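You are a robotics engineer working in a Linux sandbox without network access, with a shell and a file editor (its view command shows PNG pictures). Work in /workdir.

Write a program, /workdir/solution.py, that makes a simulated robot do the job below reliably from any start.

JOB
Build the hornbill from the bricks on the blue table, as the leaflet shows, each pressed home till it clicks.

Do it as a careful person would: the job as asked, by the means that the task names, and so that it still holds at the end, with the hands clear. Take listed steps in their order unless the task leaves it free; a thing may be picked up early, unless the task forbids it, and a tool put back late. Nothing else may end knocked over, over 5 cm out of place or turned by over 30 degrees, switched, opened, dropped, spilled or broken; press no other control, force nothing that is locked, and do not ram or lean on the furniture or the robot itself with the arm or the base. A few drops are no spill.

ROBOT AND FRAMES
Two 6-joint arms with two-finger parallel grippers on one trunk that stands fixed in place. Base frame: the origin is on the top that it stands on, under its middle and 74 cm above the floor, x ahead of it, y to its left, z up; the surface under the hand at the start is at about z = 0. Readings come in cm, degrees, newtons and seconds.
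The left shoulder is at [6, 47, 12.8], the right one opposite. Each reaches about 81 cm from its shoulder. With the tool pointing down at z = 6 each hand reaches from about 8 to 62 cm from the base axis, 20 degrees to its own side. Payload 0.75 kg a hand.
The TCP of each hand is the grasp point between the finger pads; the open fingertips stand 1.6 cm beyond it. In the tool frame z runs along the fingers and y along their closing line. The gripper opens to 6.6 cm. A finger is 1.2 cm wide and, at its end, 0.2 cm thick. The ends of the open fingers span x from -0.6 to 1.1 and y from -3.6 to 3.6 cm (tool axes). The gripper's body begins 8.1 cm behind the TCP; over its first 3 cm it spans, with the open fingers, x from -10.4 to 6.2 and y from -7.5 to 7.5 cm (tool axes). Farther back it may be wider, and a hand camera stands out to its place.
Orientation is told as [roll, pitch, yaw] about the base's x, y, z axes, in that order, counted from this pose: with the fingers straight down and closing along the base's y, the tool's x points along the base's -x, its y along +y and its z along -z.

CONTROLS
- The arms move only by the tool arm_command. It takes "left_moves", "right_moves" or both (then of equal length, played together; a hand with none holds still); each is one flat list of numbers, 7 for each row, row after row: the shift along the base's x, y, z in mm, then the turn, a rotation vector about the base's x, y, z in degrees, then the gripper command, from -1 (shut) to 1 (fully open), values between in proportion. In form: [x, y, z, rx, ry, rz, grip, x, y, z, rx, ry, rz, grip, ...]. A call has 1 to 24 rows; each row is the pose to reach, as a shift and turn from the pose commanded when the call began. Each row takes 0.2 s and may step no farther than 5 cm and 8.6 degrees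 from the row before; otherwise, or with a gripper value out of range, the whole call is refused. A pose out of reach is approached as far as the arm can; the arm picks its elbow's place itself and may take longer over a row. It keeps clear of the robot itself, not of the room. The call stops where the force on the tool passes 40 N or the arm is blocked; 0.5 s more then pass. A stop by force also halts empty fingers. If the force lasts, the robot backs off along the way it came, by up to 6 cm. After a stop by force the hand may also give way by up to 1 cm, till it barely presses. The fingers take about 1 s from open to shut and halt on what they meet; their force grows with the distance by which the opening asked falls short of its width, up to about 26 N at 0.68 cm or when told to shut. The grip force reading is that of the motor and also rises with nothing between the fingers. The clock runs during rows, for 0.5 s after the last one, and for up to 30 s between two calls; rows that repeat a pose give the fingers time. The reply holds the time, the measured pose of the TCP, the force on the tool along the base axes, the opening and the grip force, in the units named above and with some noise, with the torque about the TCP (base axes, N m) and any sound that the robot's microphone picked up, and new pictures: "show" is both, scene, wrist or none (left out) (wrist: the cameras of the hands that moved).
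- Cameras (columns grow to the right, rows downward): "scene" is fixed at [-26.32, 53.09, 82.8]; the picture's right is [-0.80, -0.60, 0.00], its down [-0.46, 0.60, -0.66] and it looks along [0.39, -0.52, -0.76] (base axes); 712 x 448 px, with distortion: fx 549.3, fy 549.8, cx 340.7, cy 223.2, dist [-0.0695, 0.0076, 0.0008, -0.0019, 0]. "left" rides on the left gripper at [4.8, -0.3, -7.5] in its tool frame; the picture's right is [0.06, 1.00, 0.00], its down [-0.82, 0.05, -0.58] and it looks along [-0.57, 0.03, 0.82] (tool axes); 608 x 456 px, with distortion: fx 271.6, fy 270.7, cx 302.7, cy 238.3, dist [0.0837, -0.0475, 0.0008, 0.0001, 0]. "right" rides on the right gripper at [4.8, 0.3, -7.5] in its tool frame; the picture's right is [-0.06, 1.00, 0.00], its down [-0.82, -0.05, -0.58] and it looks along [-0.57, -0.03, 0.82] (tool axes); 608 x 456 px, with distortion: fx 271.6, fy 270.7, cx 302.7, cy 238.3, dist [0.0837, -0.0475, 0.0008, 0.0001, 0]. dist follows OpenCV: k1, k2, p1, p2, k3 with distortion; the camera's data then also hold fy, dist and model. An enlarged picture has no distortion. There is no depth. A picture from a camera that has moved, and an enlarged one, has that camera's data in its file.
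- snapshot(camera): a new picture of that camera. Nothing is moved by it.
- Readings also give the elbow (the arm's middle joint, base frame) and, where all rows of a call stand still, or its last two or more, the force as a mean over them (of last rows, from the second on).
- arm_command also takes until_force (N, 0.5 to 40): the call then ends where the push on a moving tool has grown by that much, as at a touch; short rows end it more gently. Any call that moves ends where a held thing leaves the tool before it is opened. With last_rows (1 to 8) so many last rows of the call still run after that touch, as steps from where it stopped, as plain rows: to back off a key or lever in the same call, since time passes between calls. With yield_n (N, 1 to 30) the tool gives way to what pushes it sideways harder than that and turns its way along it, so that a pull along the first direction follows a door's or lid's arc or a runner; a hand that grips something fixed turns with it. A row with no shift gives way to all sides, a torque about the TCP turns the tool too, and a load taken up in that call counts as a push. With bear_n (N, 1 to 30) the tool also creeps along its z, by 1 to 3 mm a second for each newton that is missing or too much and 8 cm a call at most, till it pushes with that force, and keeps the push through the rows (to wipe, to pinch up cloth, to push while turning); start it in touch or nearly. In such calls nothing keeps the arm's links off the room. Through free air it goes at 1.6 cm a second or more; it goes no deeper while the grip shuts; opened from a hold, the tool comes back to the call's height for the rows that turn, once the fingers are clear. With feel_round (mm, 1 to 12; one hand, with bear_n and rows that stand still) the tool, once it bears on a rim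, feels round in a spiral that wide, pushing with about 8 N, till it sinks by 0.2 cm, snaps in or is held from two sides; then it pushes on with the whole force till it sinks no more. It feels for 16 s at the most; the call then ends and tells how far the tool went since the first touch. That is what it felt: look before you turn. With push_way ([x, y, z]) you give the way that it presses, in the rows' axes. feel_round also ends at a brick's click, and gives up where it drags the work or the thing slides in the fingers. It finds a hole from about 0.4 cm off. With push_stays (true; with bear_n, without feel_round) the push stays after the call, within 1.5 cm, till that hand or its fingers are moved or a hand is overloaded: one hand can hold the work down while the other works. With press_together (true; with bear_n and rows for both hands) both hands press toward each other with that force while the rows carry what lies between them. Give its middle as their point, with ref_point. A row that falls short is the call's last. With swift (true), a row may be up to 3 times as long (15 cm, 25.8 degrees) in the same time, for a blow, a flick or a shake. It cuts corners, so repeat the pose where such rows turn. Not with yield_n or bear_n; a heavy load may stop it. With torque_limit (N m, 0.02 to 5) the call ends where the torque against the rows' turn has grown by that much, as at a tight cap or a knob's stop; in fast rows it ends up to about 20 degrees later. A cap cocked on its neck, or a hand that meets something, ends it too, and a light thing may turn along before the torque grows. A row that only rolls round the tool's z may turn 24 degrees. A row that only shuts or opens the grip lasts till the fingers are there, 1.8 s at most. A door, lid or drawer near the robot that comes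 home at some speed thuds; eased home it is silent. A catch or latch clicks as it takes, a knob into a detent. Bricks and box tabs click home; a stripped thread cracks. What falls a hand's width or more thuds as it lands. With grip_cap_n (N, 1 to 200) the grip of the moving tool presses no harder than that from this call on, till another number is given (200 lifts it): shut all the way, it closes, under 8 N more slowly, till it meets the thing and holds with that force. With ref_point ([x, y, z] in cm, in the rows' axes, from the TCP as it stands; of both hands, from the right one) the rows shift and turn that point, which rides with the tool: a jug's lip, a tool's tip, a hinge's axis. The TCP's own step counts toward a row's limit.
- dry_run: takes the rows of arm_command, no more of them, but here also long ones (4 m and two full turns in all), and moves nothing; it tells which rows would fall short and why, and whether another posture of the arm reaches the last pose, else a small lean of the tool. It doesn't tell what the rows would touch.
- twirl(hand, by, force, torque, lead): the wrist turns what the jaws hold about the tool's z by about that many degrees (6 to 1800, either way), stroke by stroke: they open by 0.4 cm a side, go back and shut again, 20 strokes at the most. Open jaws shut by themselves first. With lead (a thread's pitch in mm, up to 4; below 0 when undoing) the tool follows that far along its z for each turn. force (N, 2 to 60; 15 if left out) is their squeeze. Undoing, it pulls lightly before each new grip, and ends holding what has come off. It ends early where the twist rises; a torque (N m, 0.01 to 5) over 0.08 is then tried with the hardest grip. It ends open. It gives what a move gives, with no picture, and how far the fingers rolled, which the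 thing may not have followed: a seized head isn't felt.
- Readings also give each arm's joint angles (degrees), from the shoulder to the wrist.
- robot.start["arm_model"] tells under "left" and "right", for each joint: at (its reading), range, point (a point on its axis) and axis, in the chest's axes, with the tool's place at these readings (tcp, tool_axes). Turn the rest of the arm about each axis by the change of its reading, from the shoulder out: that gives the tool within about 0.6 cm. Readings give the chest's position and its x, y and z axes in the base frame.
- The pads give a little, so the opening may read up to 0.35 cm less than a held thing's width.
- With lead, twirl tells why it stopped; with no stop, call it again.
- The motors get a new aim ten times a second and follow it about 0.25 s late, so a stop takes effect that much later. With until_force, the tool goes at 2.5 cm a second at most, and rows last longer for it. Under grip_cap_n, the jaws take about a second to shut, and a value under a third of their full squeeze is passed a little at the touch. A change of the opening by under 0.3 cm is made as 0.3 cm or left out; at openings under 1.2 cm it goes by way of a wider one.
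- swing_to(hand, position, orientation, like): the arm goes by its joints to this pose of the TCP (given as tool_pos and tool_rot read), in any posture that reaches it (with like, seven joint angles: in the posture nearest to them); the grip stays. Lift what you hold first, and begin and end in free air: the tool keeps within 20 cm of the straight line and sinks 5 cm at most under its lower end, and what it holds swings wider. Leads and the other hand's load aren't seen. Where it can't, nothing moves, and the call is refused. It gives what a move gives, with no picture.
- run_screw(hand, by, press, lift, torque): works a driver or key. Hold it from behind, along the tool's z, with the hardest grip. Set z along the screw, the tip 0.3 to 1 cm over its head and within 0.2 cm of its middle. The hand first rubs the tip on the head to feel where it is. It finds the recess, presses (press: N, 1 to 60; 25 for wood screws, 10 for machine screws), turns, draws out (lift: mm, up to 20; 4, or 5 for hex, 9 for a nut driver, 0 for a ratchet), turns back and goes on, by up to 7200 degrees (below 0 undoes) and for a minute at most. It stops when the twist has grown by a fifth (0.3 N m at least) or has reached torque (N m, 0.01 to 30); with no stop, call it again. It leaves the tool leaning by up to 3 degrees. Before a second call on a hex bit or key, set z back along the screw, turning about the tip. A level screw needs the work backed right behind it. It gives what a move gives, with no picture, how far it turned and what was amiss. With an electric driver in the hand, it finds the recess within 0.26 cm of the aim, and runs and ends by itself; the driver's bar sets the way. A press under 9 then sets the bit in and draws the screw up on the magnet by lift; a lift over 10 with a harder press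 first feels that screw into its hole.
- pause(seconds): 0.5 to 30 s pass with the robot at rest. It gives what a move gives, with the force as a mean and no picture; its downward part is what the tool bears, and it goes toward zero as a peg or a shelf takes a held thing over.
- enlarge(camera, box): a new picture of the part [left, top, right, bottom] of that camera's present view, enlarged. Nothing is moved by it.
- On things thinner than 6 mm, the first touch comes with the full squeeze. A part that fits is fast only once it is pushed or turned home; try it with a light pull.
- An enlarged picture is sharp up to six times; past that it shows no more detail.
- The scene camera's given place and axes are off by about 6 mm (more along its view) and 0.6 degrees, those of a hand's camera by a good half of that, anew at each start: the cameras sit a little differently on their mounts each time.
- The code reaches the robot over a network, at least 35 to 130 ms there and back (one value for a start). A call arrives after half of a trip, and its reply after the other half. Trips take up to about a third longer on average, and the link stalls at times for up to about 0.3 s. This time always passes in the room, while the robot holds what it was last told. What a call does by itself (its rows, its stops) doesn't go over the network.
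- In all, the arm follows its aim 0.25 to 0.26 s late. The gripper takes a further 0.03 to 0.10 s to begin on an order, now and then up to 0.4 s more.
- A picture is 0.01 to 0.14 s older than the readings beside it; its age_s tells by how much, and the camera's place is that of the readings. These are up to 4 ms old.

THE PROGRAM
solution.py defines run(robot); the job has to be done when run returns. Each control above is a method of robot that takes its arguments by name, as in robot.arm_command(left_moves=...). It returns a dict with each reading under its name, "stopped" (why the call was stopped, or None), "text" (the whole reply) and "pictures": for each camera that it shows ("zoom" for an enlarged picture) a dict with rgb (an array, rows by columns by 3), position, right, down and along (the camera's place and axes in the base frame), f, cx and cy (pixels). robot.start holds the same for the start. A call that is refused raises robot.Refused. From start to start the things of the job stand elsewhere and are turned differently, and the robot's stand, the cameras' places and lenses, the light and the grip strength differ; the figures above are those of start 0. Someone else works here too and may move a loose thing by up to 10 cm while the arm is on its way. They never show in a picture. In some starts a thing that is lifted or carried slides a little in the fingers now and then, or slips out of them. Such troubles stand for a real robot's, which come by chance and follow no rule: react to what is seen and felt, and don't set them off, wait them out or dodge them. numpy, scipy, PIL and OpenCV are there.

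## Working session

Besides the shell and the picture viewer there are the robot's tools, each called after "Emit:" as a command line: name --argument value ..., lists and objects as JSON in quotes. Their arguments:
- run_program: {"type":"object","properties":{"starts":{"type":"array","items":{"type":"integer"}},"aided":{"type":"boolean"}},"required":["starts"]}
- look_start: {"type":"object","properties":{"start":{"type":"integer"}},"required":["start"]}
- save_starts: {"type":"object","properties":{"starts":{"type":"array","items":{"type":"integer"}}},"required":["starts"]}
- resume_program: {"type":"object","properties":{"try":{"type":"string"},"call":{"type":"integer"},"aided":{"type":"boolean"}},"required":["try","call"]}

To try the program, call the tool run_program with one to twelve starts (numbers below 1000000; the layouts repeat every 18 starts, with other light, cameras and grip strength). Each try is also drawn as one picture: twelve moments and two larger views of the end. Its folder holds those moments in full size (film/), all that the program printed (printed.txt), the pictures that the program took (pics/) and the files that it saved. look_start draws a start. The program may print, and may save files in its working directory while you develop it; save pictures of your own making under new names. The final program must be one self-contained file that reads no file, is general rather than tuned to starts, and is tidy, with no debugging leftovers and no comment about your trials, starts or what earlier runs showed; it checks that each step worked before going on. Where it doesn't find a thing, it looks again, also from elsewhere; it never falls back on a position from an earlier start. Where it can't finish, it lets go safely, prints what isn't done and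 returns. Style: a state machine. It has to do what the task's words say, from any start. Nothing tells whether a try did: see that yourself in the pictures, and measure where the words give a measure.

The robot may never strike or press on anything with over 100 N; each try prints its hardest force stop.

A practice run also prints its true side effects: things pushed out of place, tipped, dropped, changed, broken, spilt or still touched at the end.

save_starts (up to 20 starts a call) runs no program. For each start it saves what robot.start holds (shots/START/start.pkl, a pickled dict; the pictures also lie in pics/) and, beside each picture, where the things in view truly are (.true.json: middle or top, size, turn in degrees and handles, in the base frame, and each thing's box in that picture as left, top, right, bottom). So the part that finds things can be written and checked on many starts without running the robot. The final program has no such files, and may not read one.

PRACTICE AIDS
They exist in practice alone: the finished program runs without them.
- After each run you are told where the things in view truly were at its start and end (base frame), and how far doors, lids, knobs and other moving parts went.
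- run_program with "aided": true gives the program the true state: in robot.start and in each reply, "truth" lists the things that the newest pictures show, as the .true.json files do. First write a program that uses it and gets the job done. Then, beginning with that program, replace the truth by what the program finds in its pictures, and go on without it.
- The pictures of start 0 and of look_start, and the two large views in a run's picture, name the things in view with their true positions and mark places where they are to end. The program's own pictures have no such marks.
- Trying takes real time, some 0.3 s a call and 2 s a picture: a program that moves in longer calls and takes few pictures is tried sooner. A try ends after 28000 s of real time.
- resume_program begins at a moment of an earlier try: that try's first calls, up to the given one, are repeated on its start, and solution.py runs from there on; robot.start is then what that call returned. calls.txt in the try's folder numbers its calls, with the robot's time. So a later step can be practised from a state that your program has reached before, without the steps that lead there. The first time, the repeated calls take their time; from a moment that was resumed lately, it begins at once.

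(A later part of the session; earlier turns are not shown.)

View /workdir/v/sc0.png

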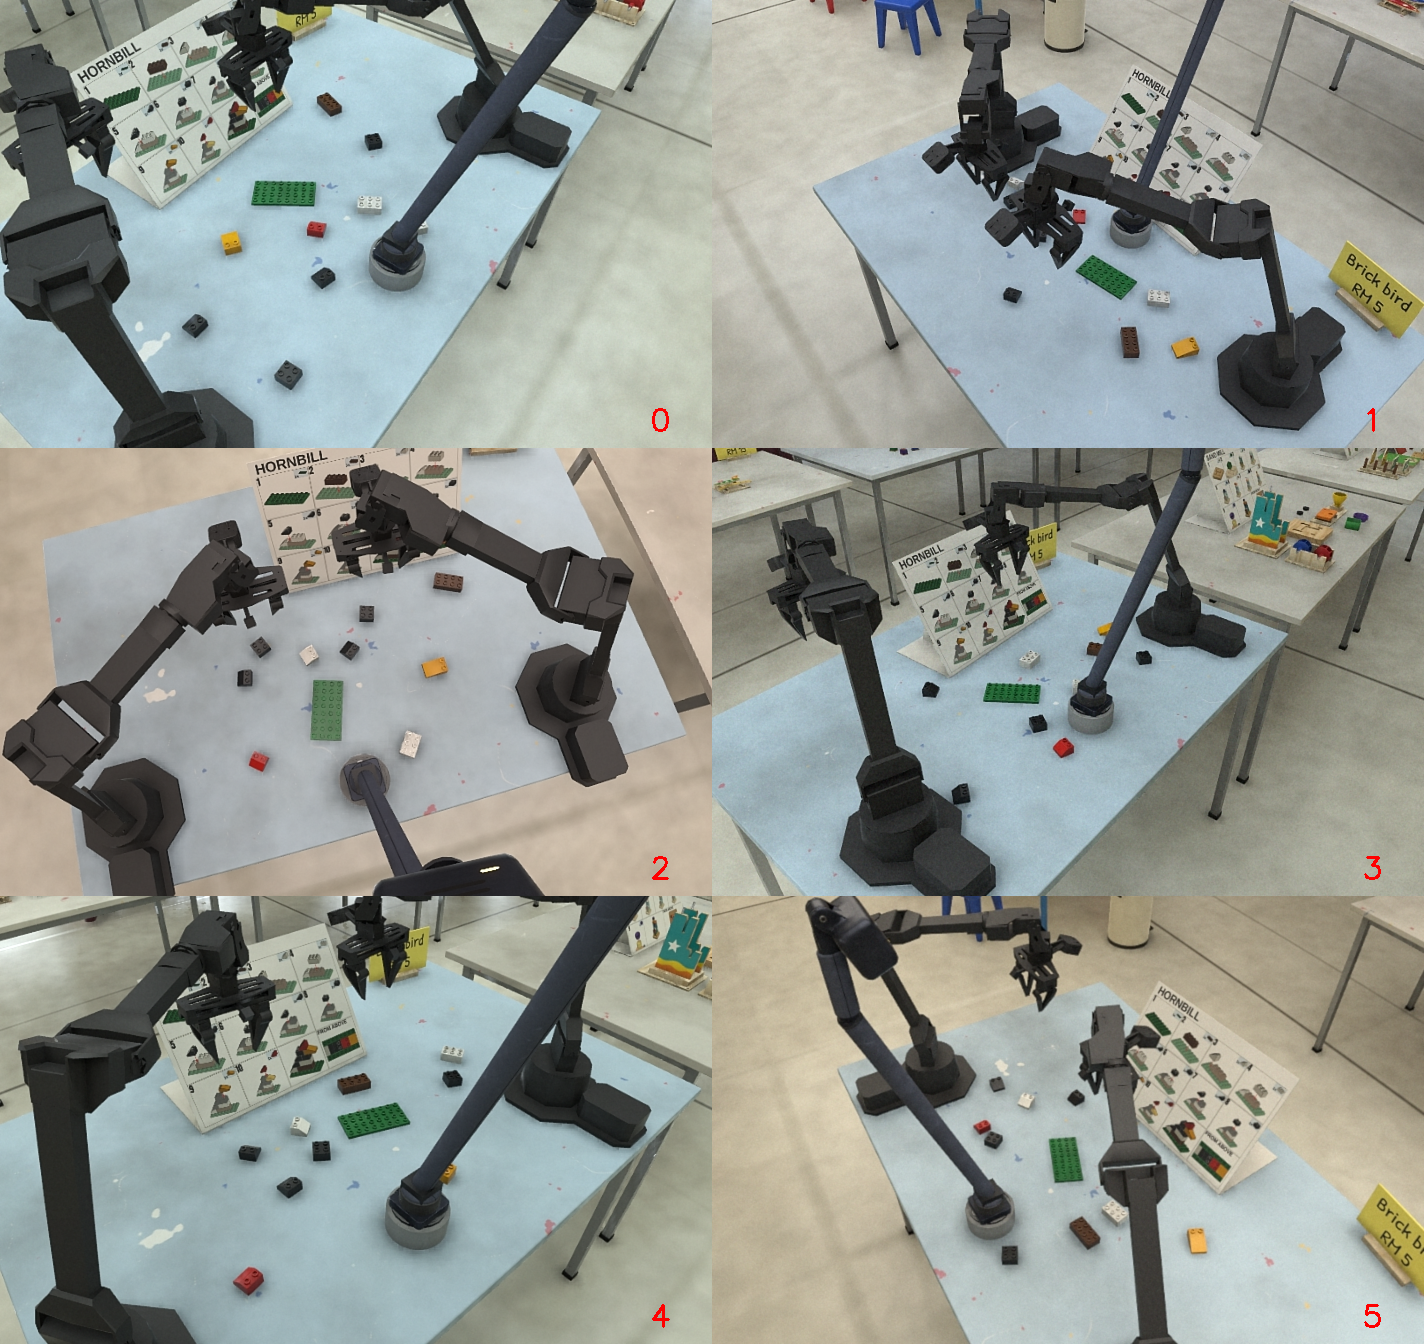

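View /workdir/v/sc1.png

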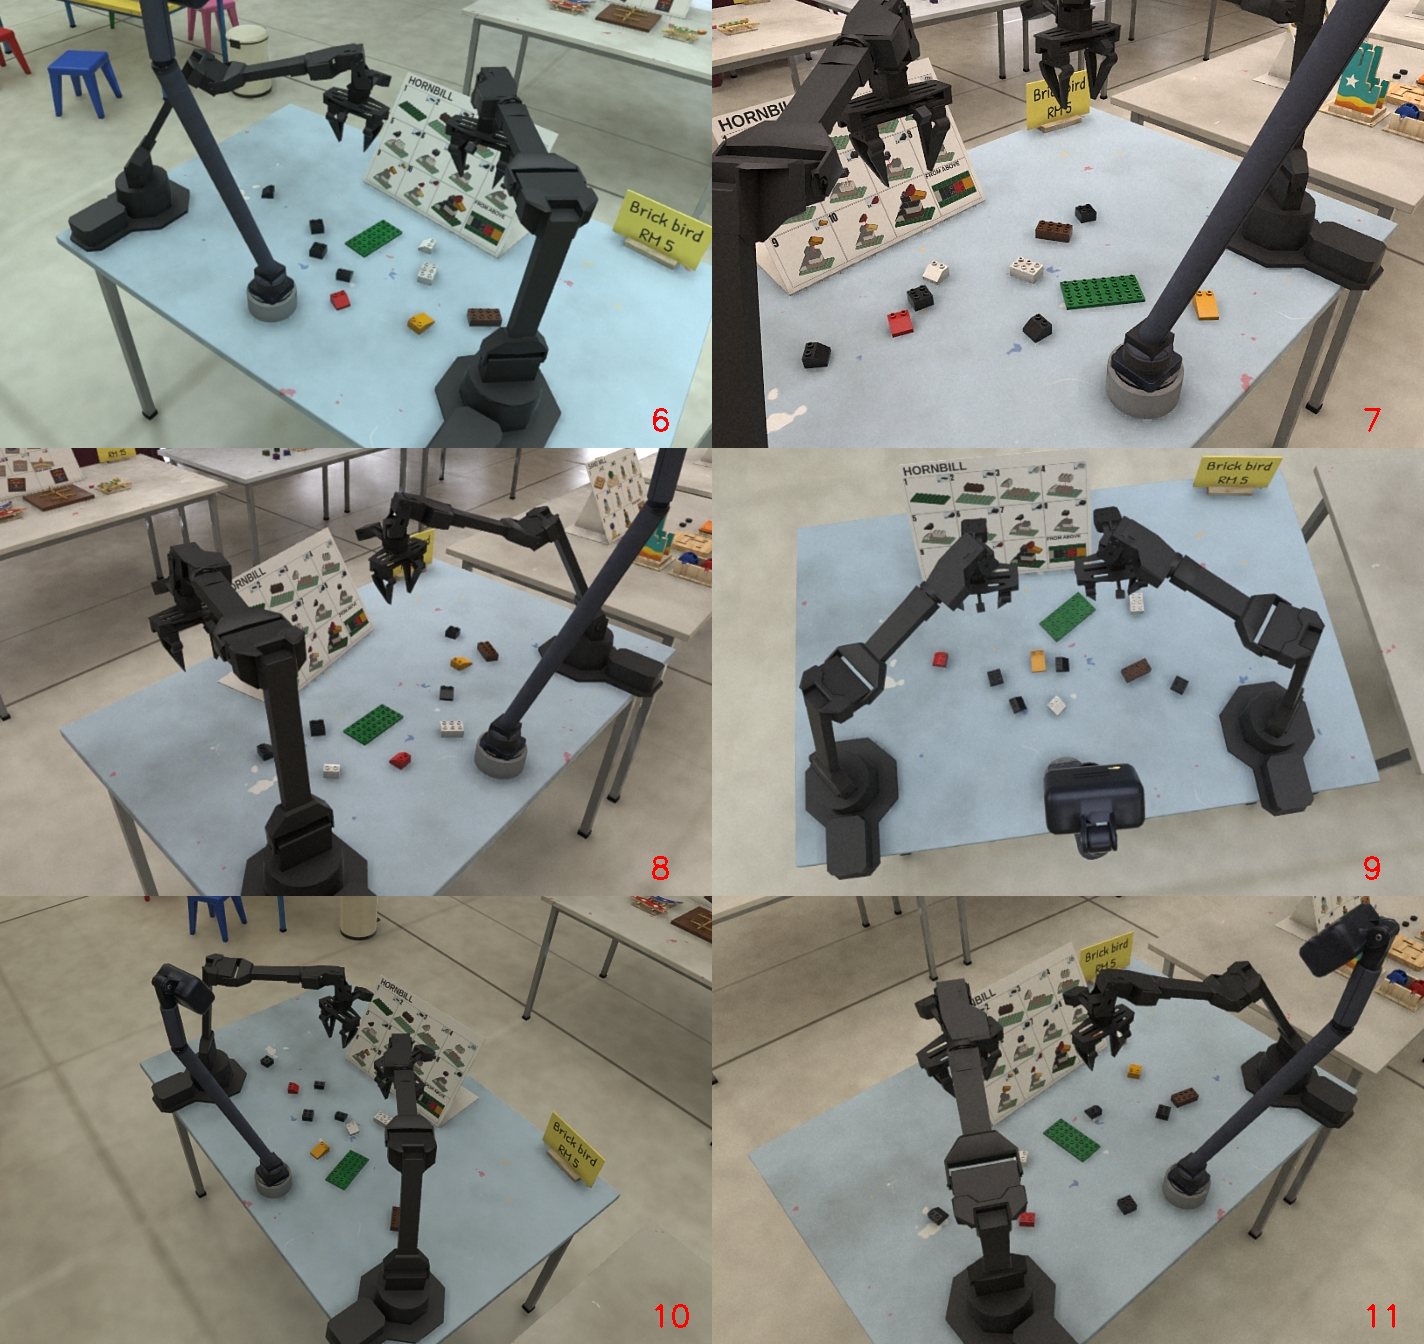

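View /workdir/v/sc2.png

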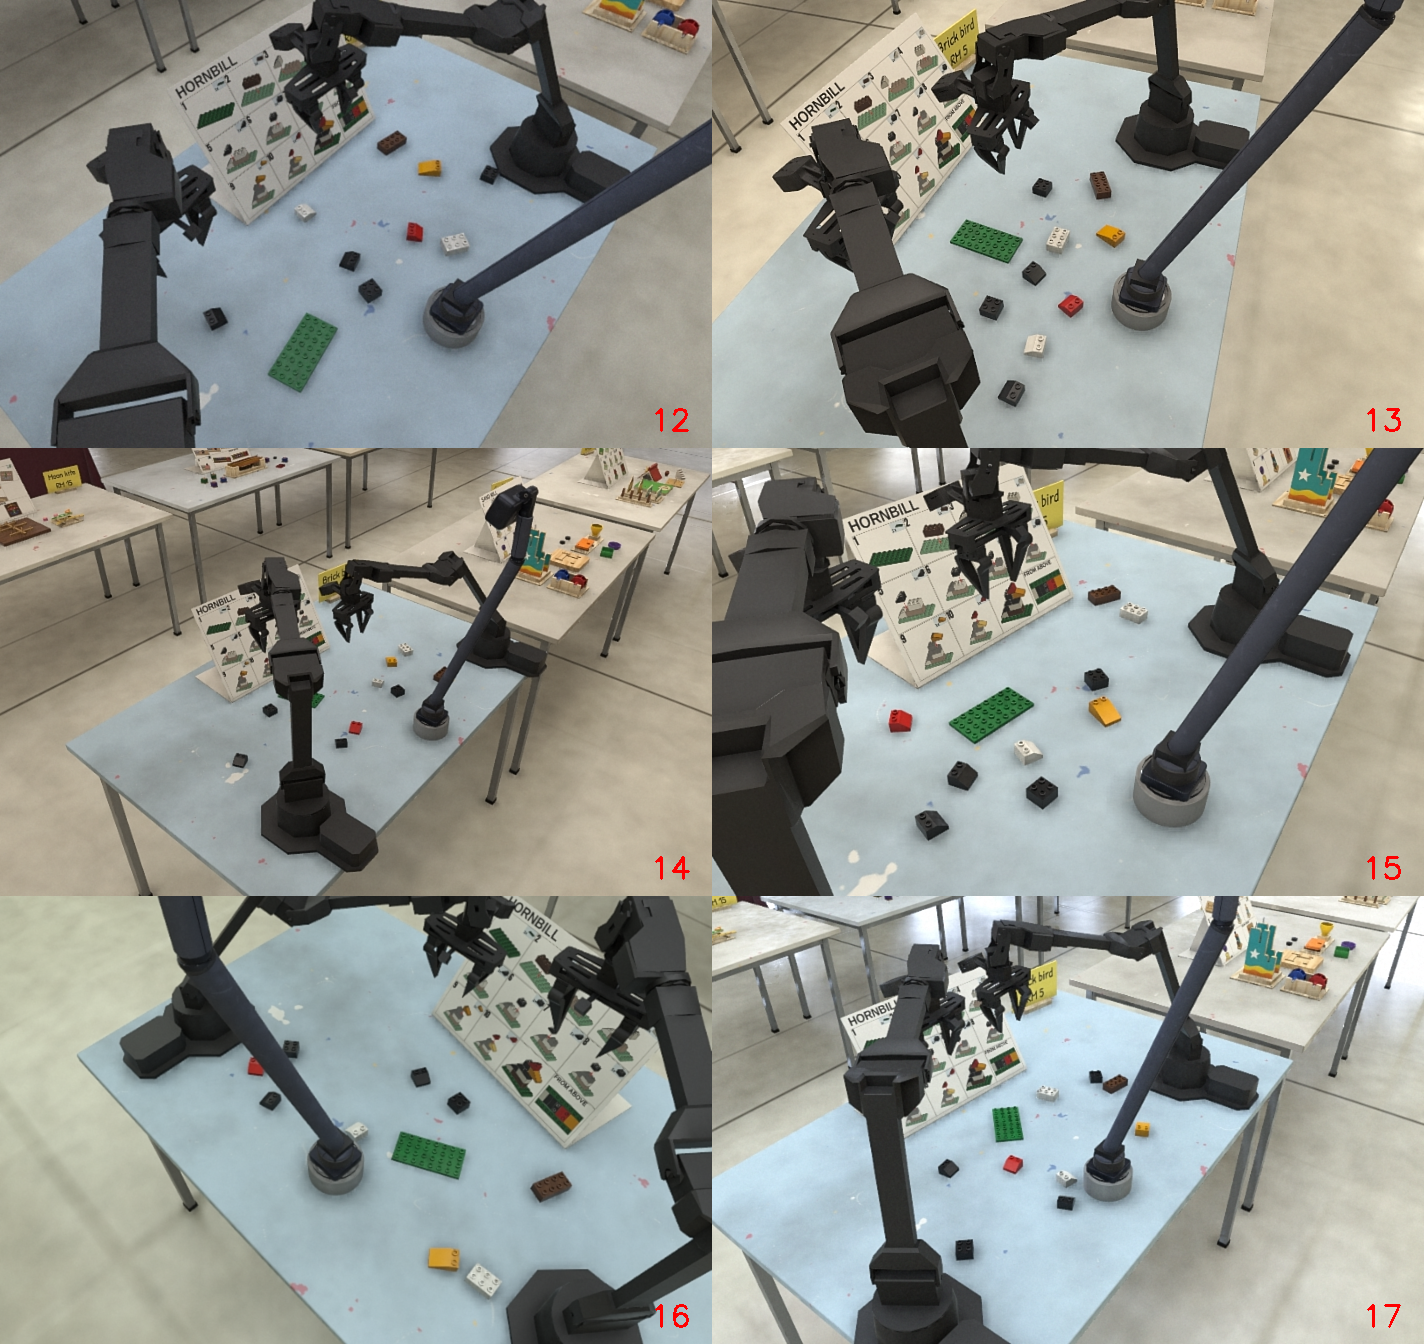

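```bash
cd /workdir; cat > solution.py <<'EOF'
import numpy as np, cv2
def save(name, pic):
    cv2.imwrite(name, pic['rgb'][:, :, ::-1])
def run(robot):
    s = robot.start
    print(s.keys())
    print([k for k in dir(robot) if not k.startswith('_')])
    r = robot.arm_command(left_moves=[-20*i*1.0 if k==0 else (10*i if k==1 else (1 if k==6 else 0)) for i in range(1,9) for k in range(7)],
                          right_moves=[-15*i*1.0 if k==0 else (-40*i if k==1 else (1 if k==6 else 0)) for i in range(1,9) for k in range(7)], show='both')
    print(r['text'])
    r = robot.snapshot(camera='scene')
    print(r['text'])
    save('a.png', r['pictures']['scene'])
    for i,b in enumerate([[130,20,260,120],[230,20,380,130],[150,110,280,240],[250,110,380,220]]):
        r = robot.enlarge(camera='scene', box=b)
        print(r['text'], {k:v for k,v in r['pictures']['zoom'].items() if k!='rgb'}, r['pictures']['zoom']['rgb'].shape)
        save(f'z{i}.png', r['pictures']['zoom'])
EOF
python3 - <<'EOF'
import json,pickle,numpy as np
for i in range(18):
    th={}
    for c in ['scene','left','right']:
        t=json.load(open(f'shots/{i}/pics/000_{c}.true.json'))
        for o in t['things']: th[(o['name'],tuple(o['centre']))]=o
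    s=pickle.load(open(f'shots/{i}/start.pkl','rb'))
    print(i,len(th),'scene',s['pictures']['scene']['position'],s['pictures']['scene']['f'],s['pictures']['scene']['rgb'].shape,s['pictures']['left']['f'],s['pictures']['left']['rgb'].shape,'L',s['left_tool_pos'],'R',s['right_tool_pos'], s['arm_model']['left']['point'][1], s['chest position'])
    print('    ',[(o['name'][:5],o['centre'][:2],o['yaw']) for o in th.values() if o['name'] in('leaflet','green base plate')], [o['name'] for o in th.values() if 'brick' not in o['name']])
    b=np.array([o['centre'] for o in th.values() if 'brick' in o['name']])
    print('    x',b[:,0].min(),b[:,0].max(),'y',b[:,1].min(),b[:,1].max(),'z',b[:,2].min(),b[:,2].max(),'minr',np.hypot(b[:,0],b[:,1]).min().round(1), 'mind', min(np.linalg.norm(p-q) for a,p in enumerate(b) for q in b[:a]).round(1), set(o['tilt'] for o in th.values()))
EOF
```

```text
0 11 scene [-26.32  53.09  82.8 ] 549.3 (448, 712, 3) 271.6 (456, 608, 3) L [38.22, 30.37, 24.75] R [34.68, -5.48, 20.51] [6.0, 47.0, 0.0] [0.01, -0.01, 12.78]
     [('green', [28.7, -2.1], -145.0), ('leafl', [55.6, -4.7], -90.0)] ['green base plate', 'leaflet']
    x 1.9 38.6 y -30.2 30.6 z 1.2 1.2 minr 10.7 mind 10.6 {0}
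1 9 scene [ 78.31  66.4  104.6 ] 587.6 (448, 712, 3) 271.6 (456, 608, 3) L [33.79, 10.21, 24.71] R [32.28, -14.29, 22.78] [6.0, 47.0, 0.0] [-0.01, -0.0, 12.82]
     [('green', [13.9, 6.8], 102.0)] ['green base plate']
    x 6.7 33.9 y -31.8 31.4 z 1.2 1.2 minr 13.3 mind 7.7 {0}
2 11 scene [-2.86  4.05 98.37] 476.3 (448, 712, 3) 271.6 (456, 608, 3) L [32.92, 12.75, 20.71] R [33.36, -11.23, 24.57] [6.0, 47.0, 0.0] [0.0, -0.01, 12.79]
     [('green', [16.0, 3.5], -17.0), ('leafl', [53.6, -14.6], -91.0)] ['green base plate', 'leaflet']
    x 4.4 36.9 y -30.4 19.7 z 1.2 1.2 minr 11.9 mind 7.6 {0}
3 11 scene [-57.96  82.83  84.13] 587.6 (448, 712, 3) 271.6 (456, 608, 3) L [43.65, 34.67, 22.86] R [33.76, -9.61, 20.64] [6.0, 47.0, 0.0] [-0.01, 0.01, 12.79]
     [('green', [19.3, 4.5], 37.0), ('leafl', [45.8, -10.6], -86.0)] ['green base plate', 'leaflet']
    x -1.8 34.1 y -32.3 34.1 z 1.2 1.2 minr 10.8 mind 9.2 {0}
4 11 scene [-32.06  42.42  67.36] 522.4 (448, 712, 3) 271.6 (456, 608, 3) L [33.74, 10.23, 20.61] R [35.27, -22.18, 20.77] [6.0, 47.0, 0.0] [0.0, -0.02, 12.81]
     [('green', [22.9, -11.5], -110.0), ('leafl', [50.2, -4.7], -90.0)] ['green base plate', 'leaflet']
    x 5.1 33.6 y -40.0 26.3 z 1.2 1.2 minr 12.2 mind 7.8 {0}
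5 11 scene [-23.75 -68.13 102.98] 587.6 (448, 712, 3) 271.6 (456, 608, 3) L [29.99, 35.26, 24.18] R [28.72, 1.25, 20.5] [6.0, 47.0, 0.0] [0.0, -0.0, 12.79]
     [('green', [21.8, 6.4], -114.0), ('leafl', [53.6, 2.6], -86.0)] ['green base plate', 'leaflet']
    x -0.7 34.1 y -26.0 36.3 z 1.2 1.2 minr 10.0 mind 5.6 {0}
6 11 scene [-59.7  -60.22  88.16] 587.6 (448, 712, 3) 271.6 (456, 608, 3) L [34.75, 5.67, 20.61] R [32.7, -26.04, 25.19] [6.0, 47.0, 0.0] [0.01, -0.01, 12.8]
     [('green', [29.8, -4.7], -10.0), ('leafl', [53.6, -11.5], -99.0)] ['green base plate', 'leaflet']
    x 8.6 34.4 y -36.5 26.4 z 1.2 1.2 minr 13.8 mind 8.1 {0}
7 11 scene [-29.43  46.9   61.34] 587.6 (448, 712, 3) 271.6 (456, 608, 3) L [33.49, 11.16, 25.05] R [30.37, -18.13, 28.8] [6.0, 47.0, 0.0] [-0.01, 0.01, 12.81]
     [('green', [17.3, -11.1], -125.0), ('leafl', [61.9, 5.3], -88.0)] ['green base plate', 'leaflet']
    x 3.1 39.4 y -26.0 29.0 z 1.2 1.2 minr 18.1 mind 6.2 {0}
8 11 scene [-39.97  82.28  83.14] 587.6 (448, 712, 3) 271.6 (456, 608, 3) L [43.96, 38.67, 23.41] R [34.46, -6.94, 23.83] [6.0, 47.0, 0.0] [-0.01, 0.01, 12.8]
     [('green', [26.1, 9.5], -88.0), ('leafl', [58.9, 2.0], -78.0)] ['green base plate', 'leaflet']
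    x 12.4 36.7 y -32.9 31.8 z 1.2 1.2 minr 12.4 mind 8.9 {0}
9 11 scene [-18.69   4.27 130.6 ] 587.6 (448, 712, 3) 271.6 (456, 608, 3) L [33.2, 12.1, 25.58] R [32.44, -13.84, 25.61] [6.0, 47.0, 0.0] [-0.0, -0.01, 12.8]
     [('green', [39.3, -6.1], 123.0), ('leafl', [62.2, 6.5], -92.0)] ['green base plate', 'leaflet']
    x 17.4 40.1 y -29.1 25.1 z 1.2 1.2 minr 17.4 mind 5.7 {0}
10 11 scene [-42.6  -88.68 131.68] 587.6 (448, 712, 3) 271.6 (456, 608, 3) L [36.77, 19.64, 20.74] R [33.51, -10.53, 20.66] [6.0, 47.0, 0.0] [0.02, -0.01, 12.8]
     [('green', [19.1, -8.2], 20.0), ('leafl', [58.0, 10.0], -85.0)] ['green base plate', 'leaflet']
    x 16.6 38.6 y -29.4 43.4 z 1.2 1.2 minr 16.7 mind 6.3 {0}
11 11 scene [-37.72  71.74 107.69] 587.6 (448, 712, 3) 271.6 (456, 608, 3) L [29.92, 34.28, 33.79] R [28.65, -0.42, 20.54] [6.0, 47.0, 0.0] [0.01, 0.0, 12.8]
     [('green', [27.4, 9.2], 6.0), ('leafl', [53.9, 0.4], -86.0)] ['green base plate', 'leaflet']
    x 5.6 45.7 y -25.6 45.2 z 1.2 1.2 minr 14.1 mind 8.0 {0}
12 11 scene [-9.59 42.31 81.17] 499.7 (448, 712, 3) 271.6 (456, 608, 3) L [31.8, 27.2, 23.8] R [34.19, -8.01, 23.77] [6.0, 47.0, 0.0] [-0.01, 0.0, 12.81]
     [('green', [16.5, 20.6], -78.0), ('leafl', [52.2, -13.0], -91.0)] ['green base plate', 'leaflet']
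    x 8.1 36.0 y -34.8 26.2 z 1.2 1.2 minr 15.4 mind 7.5 {0}
13 11 scene [-3.65 53.83 78.96] 528.1 (448, 712, 3) 271.6 (456, 608, 3) L [37.52, 18.27, 20.67] R [27.47, -8.28, 20.66] [6.0, 47.0, 0.0] [-0.01, 0.01, 12.79]
     [('green', [31.7, -4.4], 176.0), ('leafl', [57.1, -17.4], -92.0)] ['green base plate', 'leaflet']
    x 9.3 26.5 y -26.3 22.7 z 1.2 1.2 minr 12.2 mind 8.8 {0}
14 11 scene [-59.26 113.95 109.99] 587.6 (448, 712, 3) 271.6 (456, 608, 3) L [29.72, 29.5, 31.83] R [28.73, -0.75, 20.55] [6.0, 47.0, 0.0] [-0.01, -0.01, 12.79]
     [('green', [38.3, 12.4], -166.0), ('leafl', [60.0, 6.3], -95.0)] ['green base plate', 'leaflet']
    x 10.3 40.3 y -28.2 43.8 z 1.2 1.2 minr 18.4 mind 7.0 {0}
15 11 scene [-16.88  54.43  62.99] 587.6 (448, 712, 3) 271.6 (456, 608, 3) L [33.8, 24.55, 23.02] R [34.49, -6.5, 20.61] [6.0, 47.0, 0.0] [-0.0, 0.0, 12.79]
     [('green', [31.3, 0.2], -100.0), ('leafl', [53.1, -19.8], -97.0)] ['green base plate', 'leaflet']
    x 14.7 41.7 y -42.8 22.2 z 1.2 1.2 minr 17.6 mind 8.4 {0}
16 11 scene [-33.58 -35.02  86.37] 545.7 (448, 712, 3) 271.6 (456, 608, 3) L [34.84, 4.96, 20.6] R [27.87, -21.77, 31.63] [6.0, 47.0, 0.0] [-0.0, 0.01, 12.82]
     [('green', [14.6, -9.8], 116.0), ('leafl', [48.0, -8.9], -103.0)] ['green base plate', 'leaflet']
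    x 0.8 27.5 y -31.6 28.6 z 1.2 1.2 minr 9.0 mind 7.2 {0}
17 11 scene [-46.23  79.97  82.72] 587.6 (448, 712, 3) 271.6 (456, 608, 3) L [31.99, 15.24, 27.17] R [33.72, -10.07, 24.25] [6.0, 47.0, 0.0] [-0.02, 0.01, 12.79]
     [('green', [30.5, -4.0], -45.0), ('leafl', [53.8, -6.5], -95.0)] ['green base plate', 'leaflet']
    x 3.5 29.9 y -33.0 30.9 z 1.2 1.2 minr 8.5 mind 6.1 {0}
```

Emit:
run_program --starts '[4]'

```text
start 4: the program ran to its end; ended at 3 s after 6 calls; force stops 0; side effects: none; picture: runs/002_start4/film.png
truly, at the start (base frame, cm): green base plate middle [22.9, -11.5, 0.5], turned -110.0 degrees; brown two-by-four brick middle [33.6, -15.6, 1.2], turned 72.0 degrees; white two-by-two sloped brick middle [29.8, 1.0, 1.2], turned -139.0 degrees; white two-by-three brick middle [27.7, -40.0, 1.2], turned 31.0 degrees; black two-by-two sloped brick middle [19.0, 11.2, 1.2], turned 5.0 degrees; black two-by-two brick middle [22.1, 2.0, 1.2], turned 145.0 degrees; black two-by-two sloped brick middle [30.4, 12.0, 1.2], turned -51.0 degrees; black two-by-two brick middle [21.6, -33.0, 1.2], turned -25.0 degrees; yellow two-by-three sloped brick middle [5.1, -11.1, 1.2], turned 15.0 degrees; red two-by-two sloped brick middle [8.0, 26.3, 1.2], turned 12.0 degrees; leaflet middle [50.2, -4.7, 13.3], turned -90.0 degrees
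truly, at the end (base frame, cm): green base plate middle [22.9, -11.5, 0.5], turned -110.0 degrees; brown two-by-four brick middle [33.6, -15.6, 1.2], turned 72.0 degrees; white two-by-two sloped brick middle [29.8, 1.0, 1.2], turned -139.0 degrees; white two-by-three brick middle [27.7, -40.0, 1.2], turned 31.0 degrees; black two-by-two sloped brick middle [19.0, 11.2, 1.2], turned 5.0 degrees; black two-by-two brick middle [22.1, 2.0, 1.2], turned 145.0 degrees; black two-by-two sloped brick middle [30.4, 12.0, 1.2], turned -51.0 degrees; black two-by-two brick middle [21.6, -33.0, 1.2], turned -25.0 degrees; yellow two-by-three sloped brick middle [5.1, -11.1, 1.2], turned 15.0 degrees; red two-by-two sloped brick middle [8.0, 26.3, 1.2], turned 12.0 degrees; leaflet middle [50.2, -4.7, 13.3], turned -90.0 degrees
dict_keys(['stopped', 'text', 'time', 'left_tool_pos', 'left_tool_rot', 'left_wrist_force', 'left_moment', 'left_finger_gap', 'left_grip_force', 'left_joint angles', 'left_elbow', 'right_tool_pos', 'right_tool_rot', 'right_wrist_force', 'right_moment', 'right_finger_gap', 'right_grip_force', 'right_joint angles', 'right_elbow', 'chest position', 'chest axes', 'pictures', 'arm_model'])
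['Refused', 'start']
time: 2.2
left_tool_pos: [18.03, 18.14, 20.81]
left_tool_rot: [0.9, 0.3, -0.6]
left_wrist_force: [3.3, -3.3, 1.0]
left_moment: [-0.01, -0.02, -0.07]
left_finger_gap: 6.6
left_grip_force: 0.1
left_joint angles: [67.4, -8.0, 0.0, 102.9, 0.0, 86.1, 66.7]
left_elbow: [6.69, 45.41, 43.29]
right_tool_pos: [23.49, -54.22, 21.43]
right_tool_rot: [0.4, 0.6, 0.0]
right_wrist_force: [2.7, -1.8, 2.6]
right_moment: [0.03, -0.01, -0.08]
right_finger_gap: 6.6
right_grip_force: 0.1
right_joint angles: [-22.6, -31.9, 0.0, 122.0, 0.2, 90.7, -22.7]
right_elbow: [-4.0, -42.81, 41.41]
left joints allow a turn about the tool's z of: [240.0, -100.0]
right joints allow a turn about the tool's z of: [190.0, -150.0]
chest position: [0.0, -0.02, 12.81]
chest axes: [[1.0, 0.0, 0.0], [0.0, 1.0, 0.0], [0.0, 0.0, 1.0]]
taken
4.32 times; it has an f, cx and cy of its own {'position': array([-32.06,  42.42,  67.36]), 'right': array([-0.6352, -0.7723,  0.    ]), 'down': array([-0.5066,  0.4166, -0.7548]), 'along': array([ 0.583 , -0.4795, -0.6559]), 'f': 2256.3, 'cx': 994.8, 'cy': 896.0, 'age_s': 0.1} (449, 712, 3)
3.99 times; it has an f, cx and cy of its own {'position': array([-32.06,  42.42,  67.36]), 'right': array([-0.6352, -0.7723,  0.    ]), 'down': array([-0.5066,  0.4166, -0.7548]), 'along': array([ 0.583 , -0.4795, -0.6559]), 'f': 2085.4, 'cx': 499.8, 'cy': 821.7, 'age_s': 0.066} (449, 712, 3)
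3.42 times; it has an f, cx and cy of its own {'position': array([-32.06,  42.42,  67.36]), 'right': array([-0.6352, -0.7723,  0.    ]), 'down': array([-0.5066,  0.4166, -0.7548]), 'along': array([ 0.583 , -0.4795, -0.6559]), 'f': 1785.5, 'cx': 789.0, 'cy': 391.3, 'age_s': 0.079} (449, 712, 3)
4.06 times; it has an f, cx and cy of its own {'position': array([-32.06,  42.42,  67.36]), 'right': array([-0.6352, -0.7723,  0.    ]), 'down': array([-0.5066,  0.4166, -0.7548]), 'along': array([ 0.583 , -0.4795, -0.6559]), 'f': 2122.2, 'cx': 460.6, 'cy': 461.9, 'age_s': 0.072} (449, 712, 3)
```

```bash
cd /workdir; ls -R runs/002_start4; cat runs/002_start4/calls.txt; python3 -c "
import cv2,numpy as np
d='runs/002_start4/'
a=[cv2.imread(d+f'z{i}.png') for i in range(4)]
cv2.imwrite('v/a.png',np.vstack([np.hstack(a[:2]),np.hstack(a[2:])]))"
```

```text
runs/002_start4:
a.png
calls.txt
film
film.png
pics
printed.txt
solution.py
z0.png
z1.png
z2.png
z3.png

runs/002_start4/film:
00_0s.png
01_0s.png
02_2s.png
03_2s.png
04_2s.png
05_2s.png
06_2s.png
07_2s.png
08_2s.png
09_2s.png
10_3s.png
11_3s.png

runs/002_start4/pics:
000_left.json
000_left.png
000_right.json
000_right.png
000_scene.json
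000_scene.png
001_left.json
001_left.png
001_right.json
001_right.png
001_scene.json
001_scene.png
002_scene.json
002_scene.png
003_zoom.json
003_zoom.png
004_zoom.json
004_zoom.png
005_zoom.json
005_zoom.png
006_zoom.json
006_zoom.png
1 2.2 s arm_command
2 2.4 s snapshot
3 2.5 s enlarge
4 2.5 s enlarge
5 2.6 s enlarge
6 2.7 s enlarge
```

View /workdir/v/a.png

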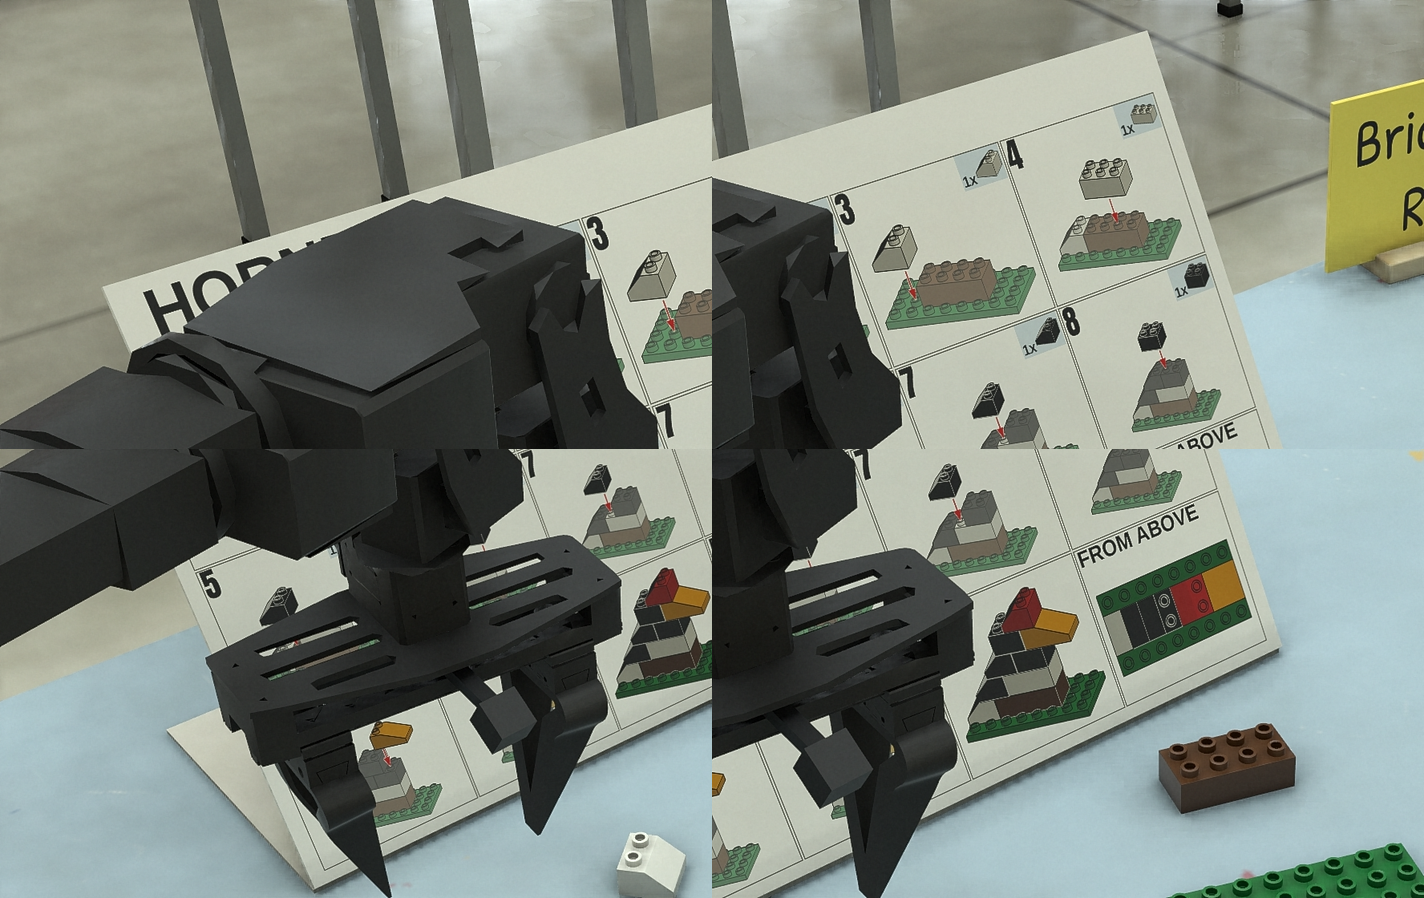

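View /workdir/runs/002_start4/film.png

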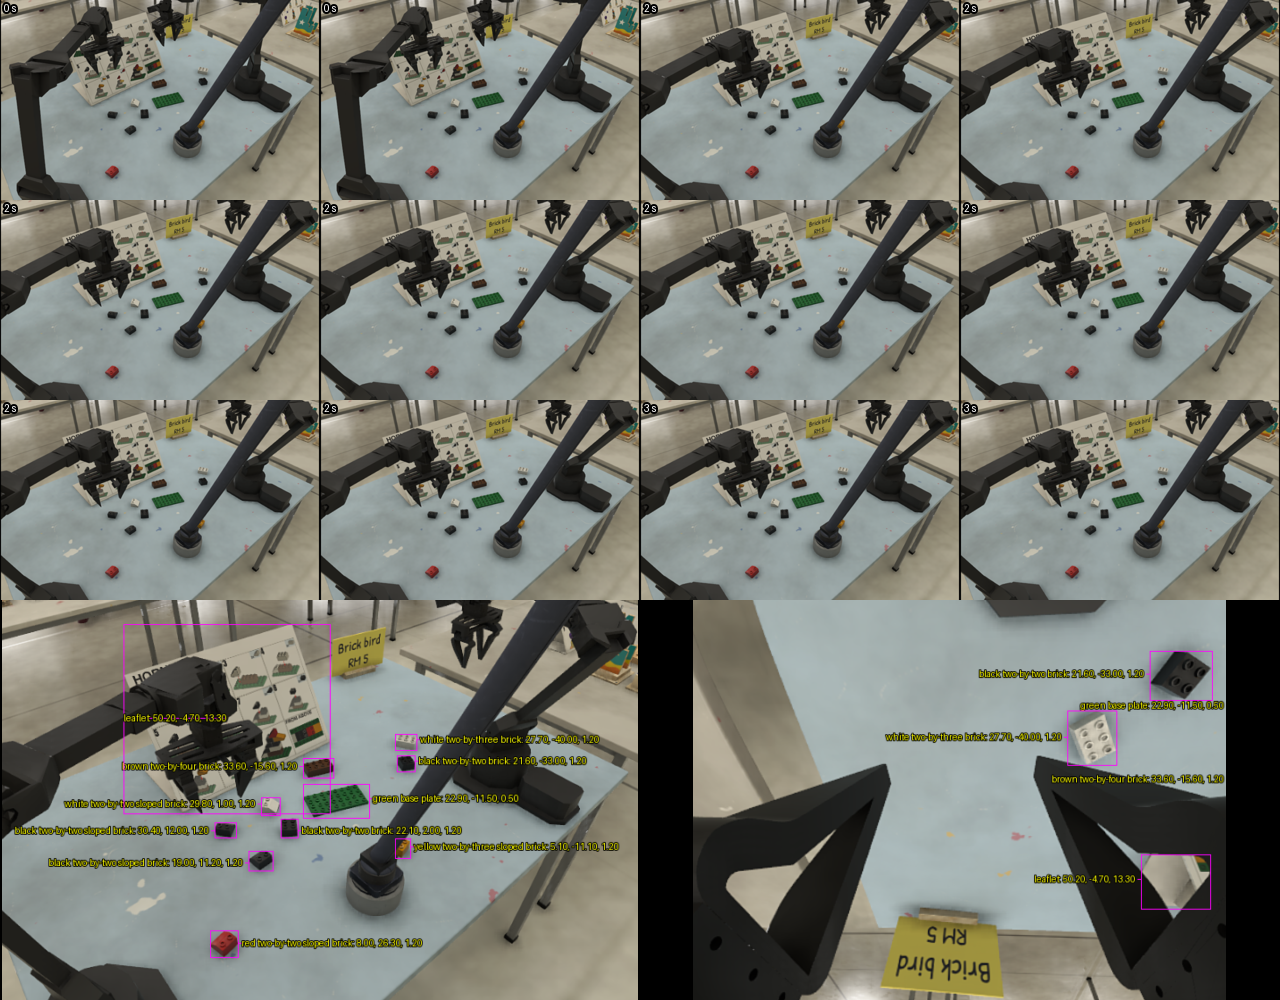

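```bash
cd /workdir; cat > solution.py <<'EOF'
import numpy as np, cv2
def save(name, pic):
    cv2.imwrite(name, pic['rgb'][:, :, ::-1])
def run(robot):
    r = robot.arm_command(left_moves=[0 if k==0 else (45*i if k==1 else (1 if k==6 else 0)) for i in range(1,12) for k in range(7)],
                          right_moves=[-10*i*1.0 if k==0 else (-30*i if k==1 else (1 if k==6 else 0)) for i in range(1,12) for k in range(7)], show='both')
    print(r['text'])
    k=0
    for y in [70,115,160]:
      for x in [145,205,265]:
        k+=1
        r = robot.enlarge(camera='scene', box=[x,y-(x-150)//3,x+110,y+70-(x-150)//3])
        save(f'z{k}.png', r['pictures']['zoom'])
    for b in [[270,130,380,200],[200,160,310,230]]:
        k+=1
        r = robot.enlarge(camera='scene', box=b)
        print(r['text'])
        save(f'z{k}.png', r['pictures']['zoom'])
EOF
```

```text
(no output)
```

Emit:
run_program --starts '[4]'

```text
start 4: the program ran to its end; ended at 4 s after 12 calls; force stops 0; side effects: none; picture: runs/003_start4/film.png
truly, at the start (base frame, cm): green base plate middle [22.9, -11.5, 0.5], turned -110.0 degrees; brown two-by-four brick middle [33.6, -15.6, 1.2], turned 72.0 degrees; white two-by-two sloped brick middle [29.8, 1.0, 1.2], turned -139.0 degrees; white two-by-three brick middle [27.7, -40.0, 1.2], turned 31.0 degrees; black two-by-two sloped brick middle [19.0, 11.2, 1.2], turned 5.0 degrees; black two-by-two brick middle [22.1, 2.0, 1.2], turned 145.0 degrees; black two-by-two sloped brick middle [30.4, 12.0, 1.2], turned -51.0 degrees; black two-by-two brick middle [21.6, -33.0, 1.2], turned -25.0 degrees; yellow two-by-three sloped brick middle [5.1, -11.1, 1.2], turned 15.0 degrees; red two-by-two sloped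 brick middle [8.0, 26.3, 1.2], turned 12.0 degrees; leaflet middle [50.2, -4.7, 13.3], turned -90.0 degrees
truly, at the end (base frame, cm): green base plate middle [22.9, -11.5, 0.5], turned -110.0 degrees; brown two-by-four brick middle [33.6, -15.6, 1.2], turned 72.0 degrees; white two-by-two sloped brick middle [29.8, 1.0, 1.2], turned -139.0 degrees; white two-by-three brick middle [27.7, -40.0, 1.2], turned 31.0 degrees; black two-by-two sloped brick middle [19.0, 11.2, 1.2], turned 5.0 degrees; black two-by-two brick middle [22.1, 2.0, 1.2], turned 145.0 degrees; black two-by-two sloped brick middle [30.4, 12.0, 1.2], turned -51.0 degrees; black two-by-two brick middle [21.6, -33.0, 1.2], turned -25.0 degrees; yellow two-by-three sloped brick middle [5.1, -11.1, 1.2], turned 15.0 degrees; red two-by-two sloped brick middle [8.0, 26.3, 1.2], turned 12.0 degrees
time: 2.8
left_tool_pos: [33.4, 59.79, 20.76]
left_tool_rot: [-0.7, 1.1, -0.3]
left_wrist_force: [-2.6, -1.1, -2.8]
left_moment: [-0.14, 0.02, 0.08]
left_finger_gap: 6.6
left_grip_force: 0.1
left_joint angles: [-25.1, -9.7, 0.0, 104.8, 0.1, 86.2, -25.4]
left_elbow: [6.69, 47.31, 43.39]
right_tool_pos: [24.36, -55.07, 21.44]
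right_tool_rot: [0.3, 0.4, 0.2]
right_wrist_force: [2.9, -1.7, 2.5]
right_moment: [0.01, -0.03, -0.08]
right_finger_gap: 6.6
right_grip_force: 0.1
right_joint angles: [-23.8, -29.9, 0.0, 120.6, 0.1, 89.8, -24.0]
right_elbow: [-2.9, -43.11, 41.81]
left joints allow a turn about the tool's z of: [150.0, -200.0]
right joints allow a turn about the tool's z of: [200.0, -150.0]
chest position: [0.0, -0.02, 12.81]
chest axes: [[1.0, 0.0, 0.0], [0.0, 1.0, 0.0], [0.0, 0.0, 1.0]]
6.39 times; it has an f, cx and cy of its own
6.38 times; it has an f, cx and cy of its own
```

```bash
cd /workdir; python3 -c "
import cv2,numpy as np
d='runs/003_start4/'
a=[cv2.resize(cv2.imread(d+f'z{i}.png'),(712,448)) for i in range(1,12)]
cv2.imwrite('v/a.png',np.vstack([np.hstack(a[0:2]),np.hstack([a[2],a[3]])]))
cv2.imwrite('v/b.png',np.vstack([np.hstack(a[4:6]),np.hstack([a[6],a[7]]),np.hstack([a[9],a[10]])]))"
```

```text
(no output)
```

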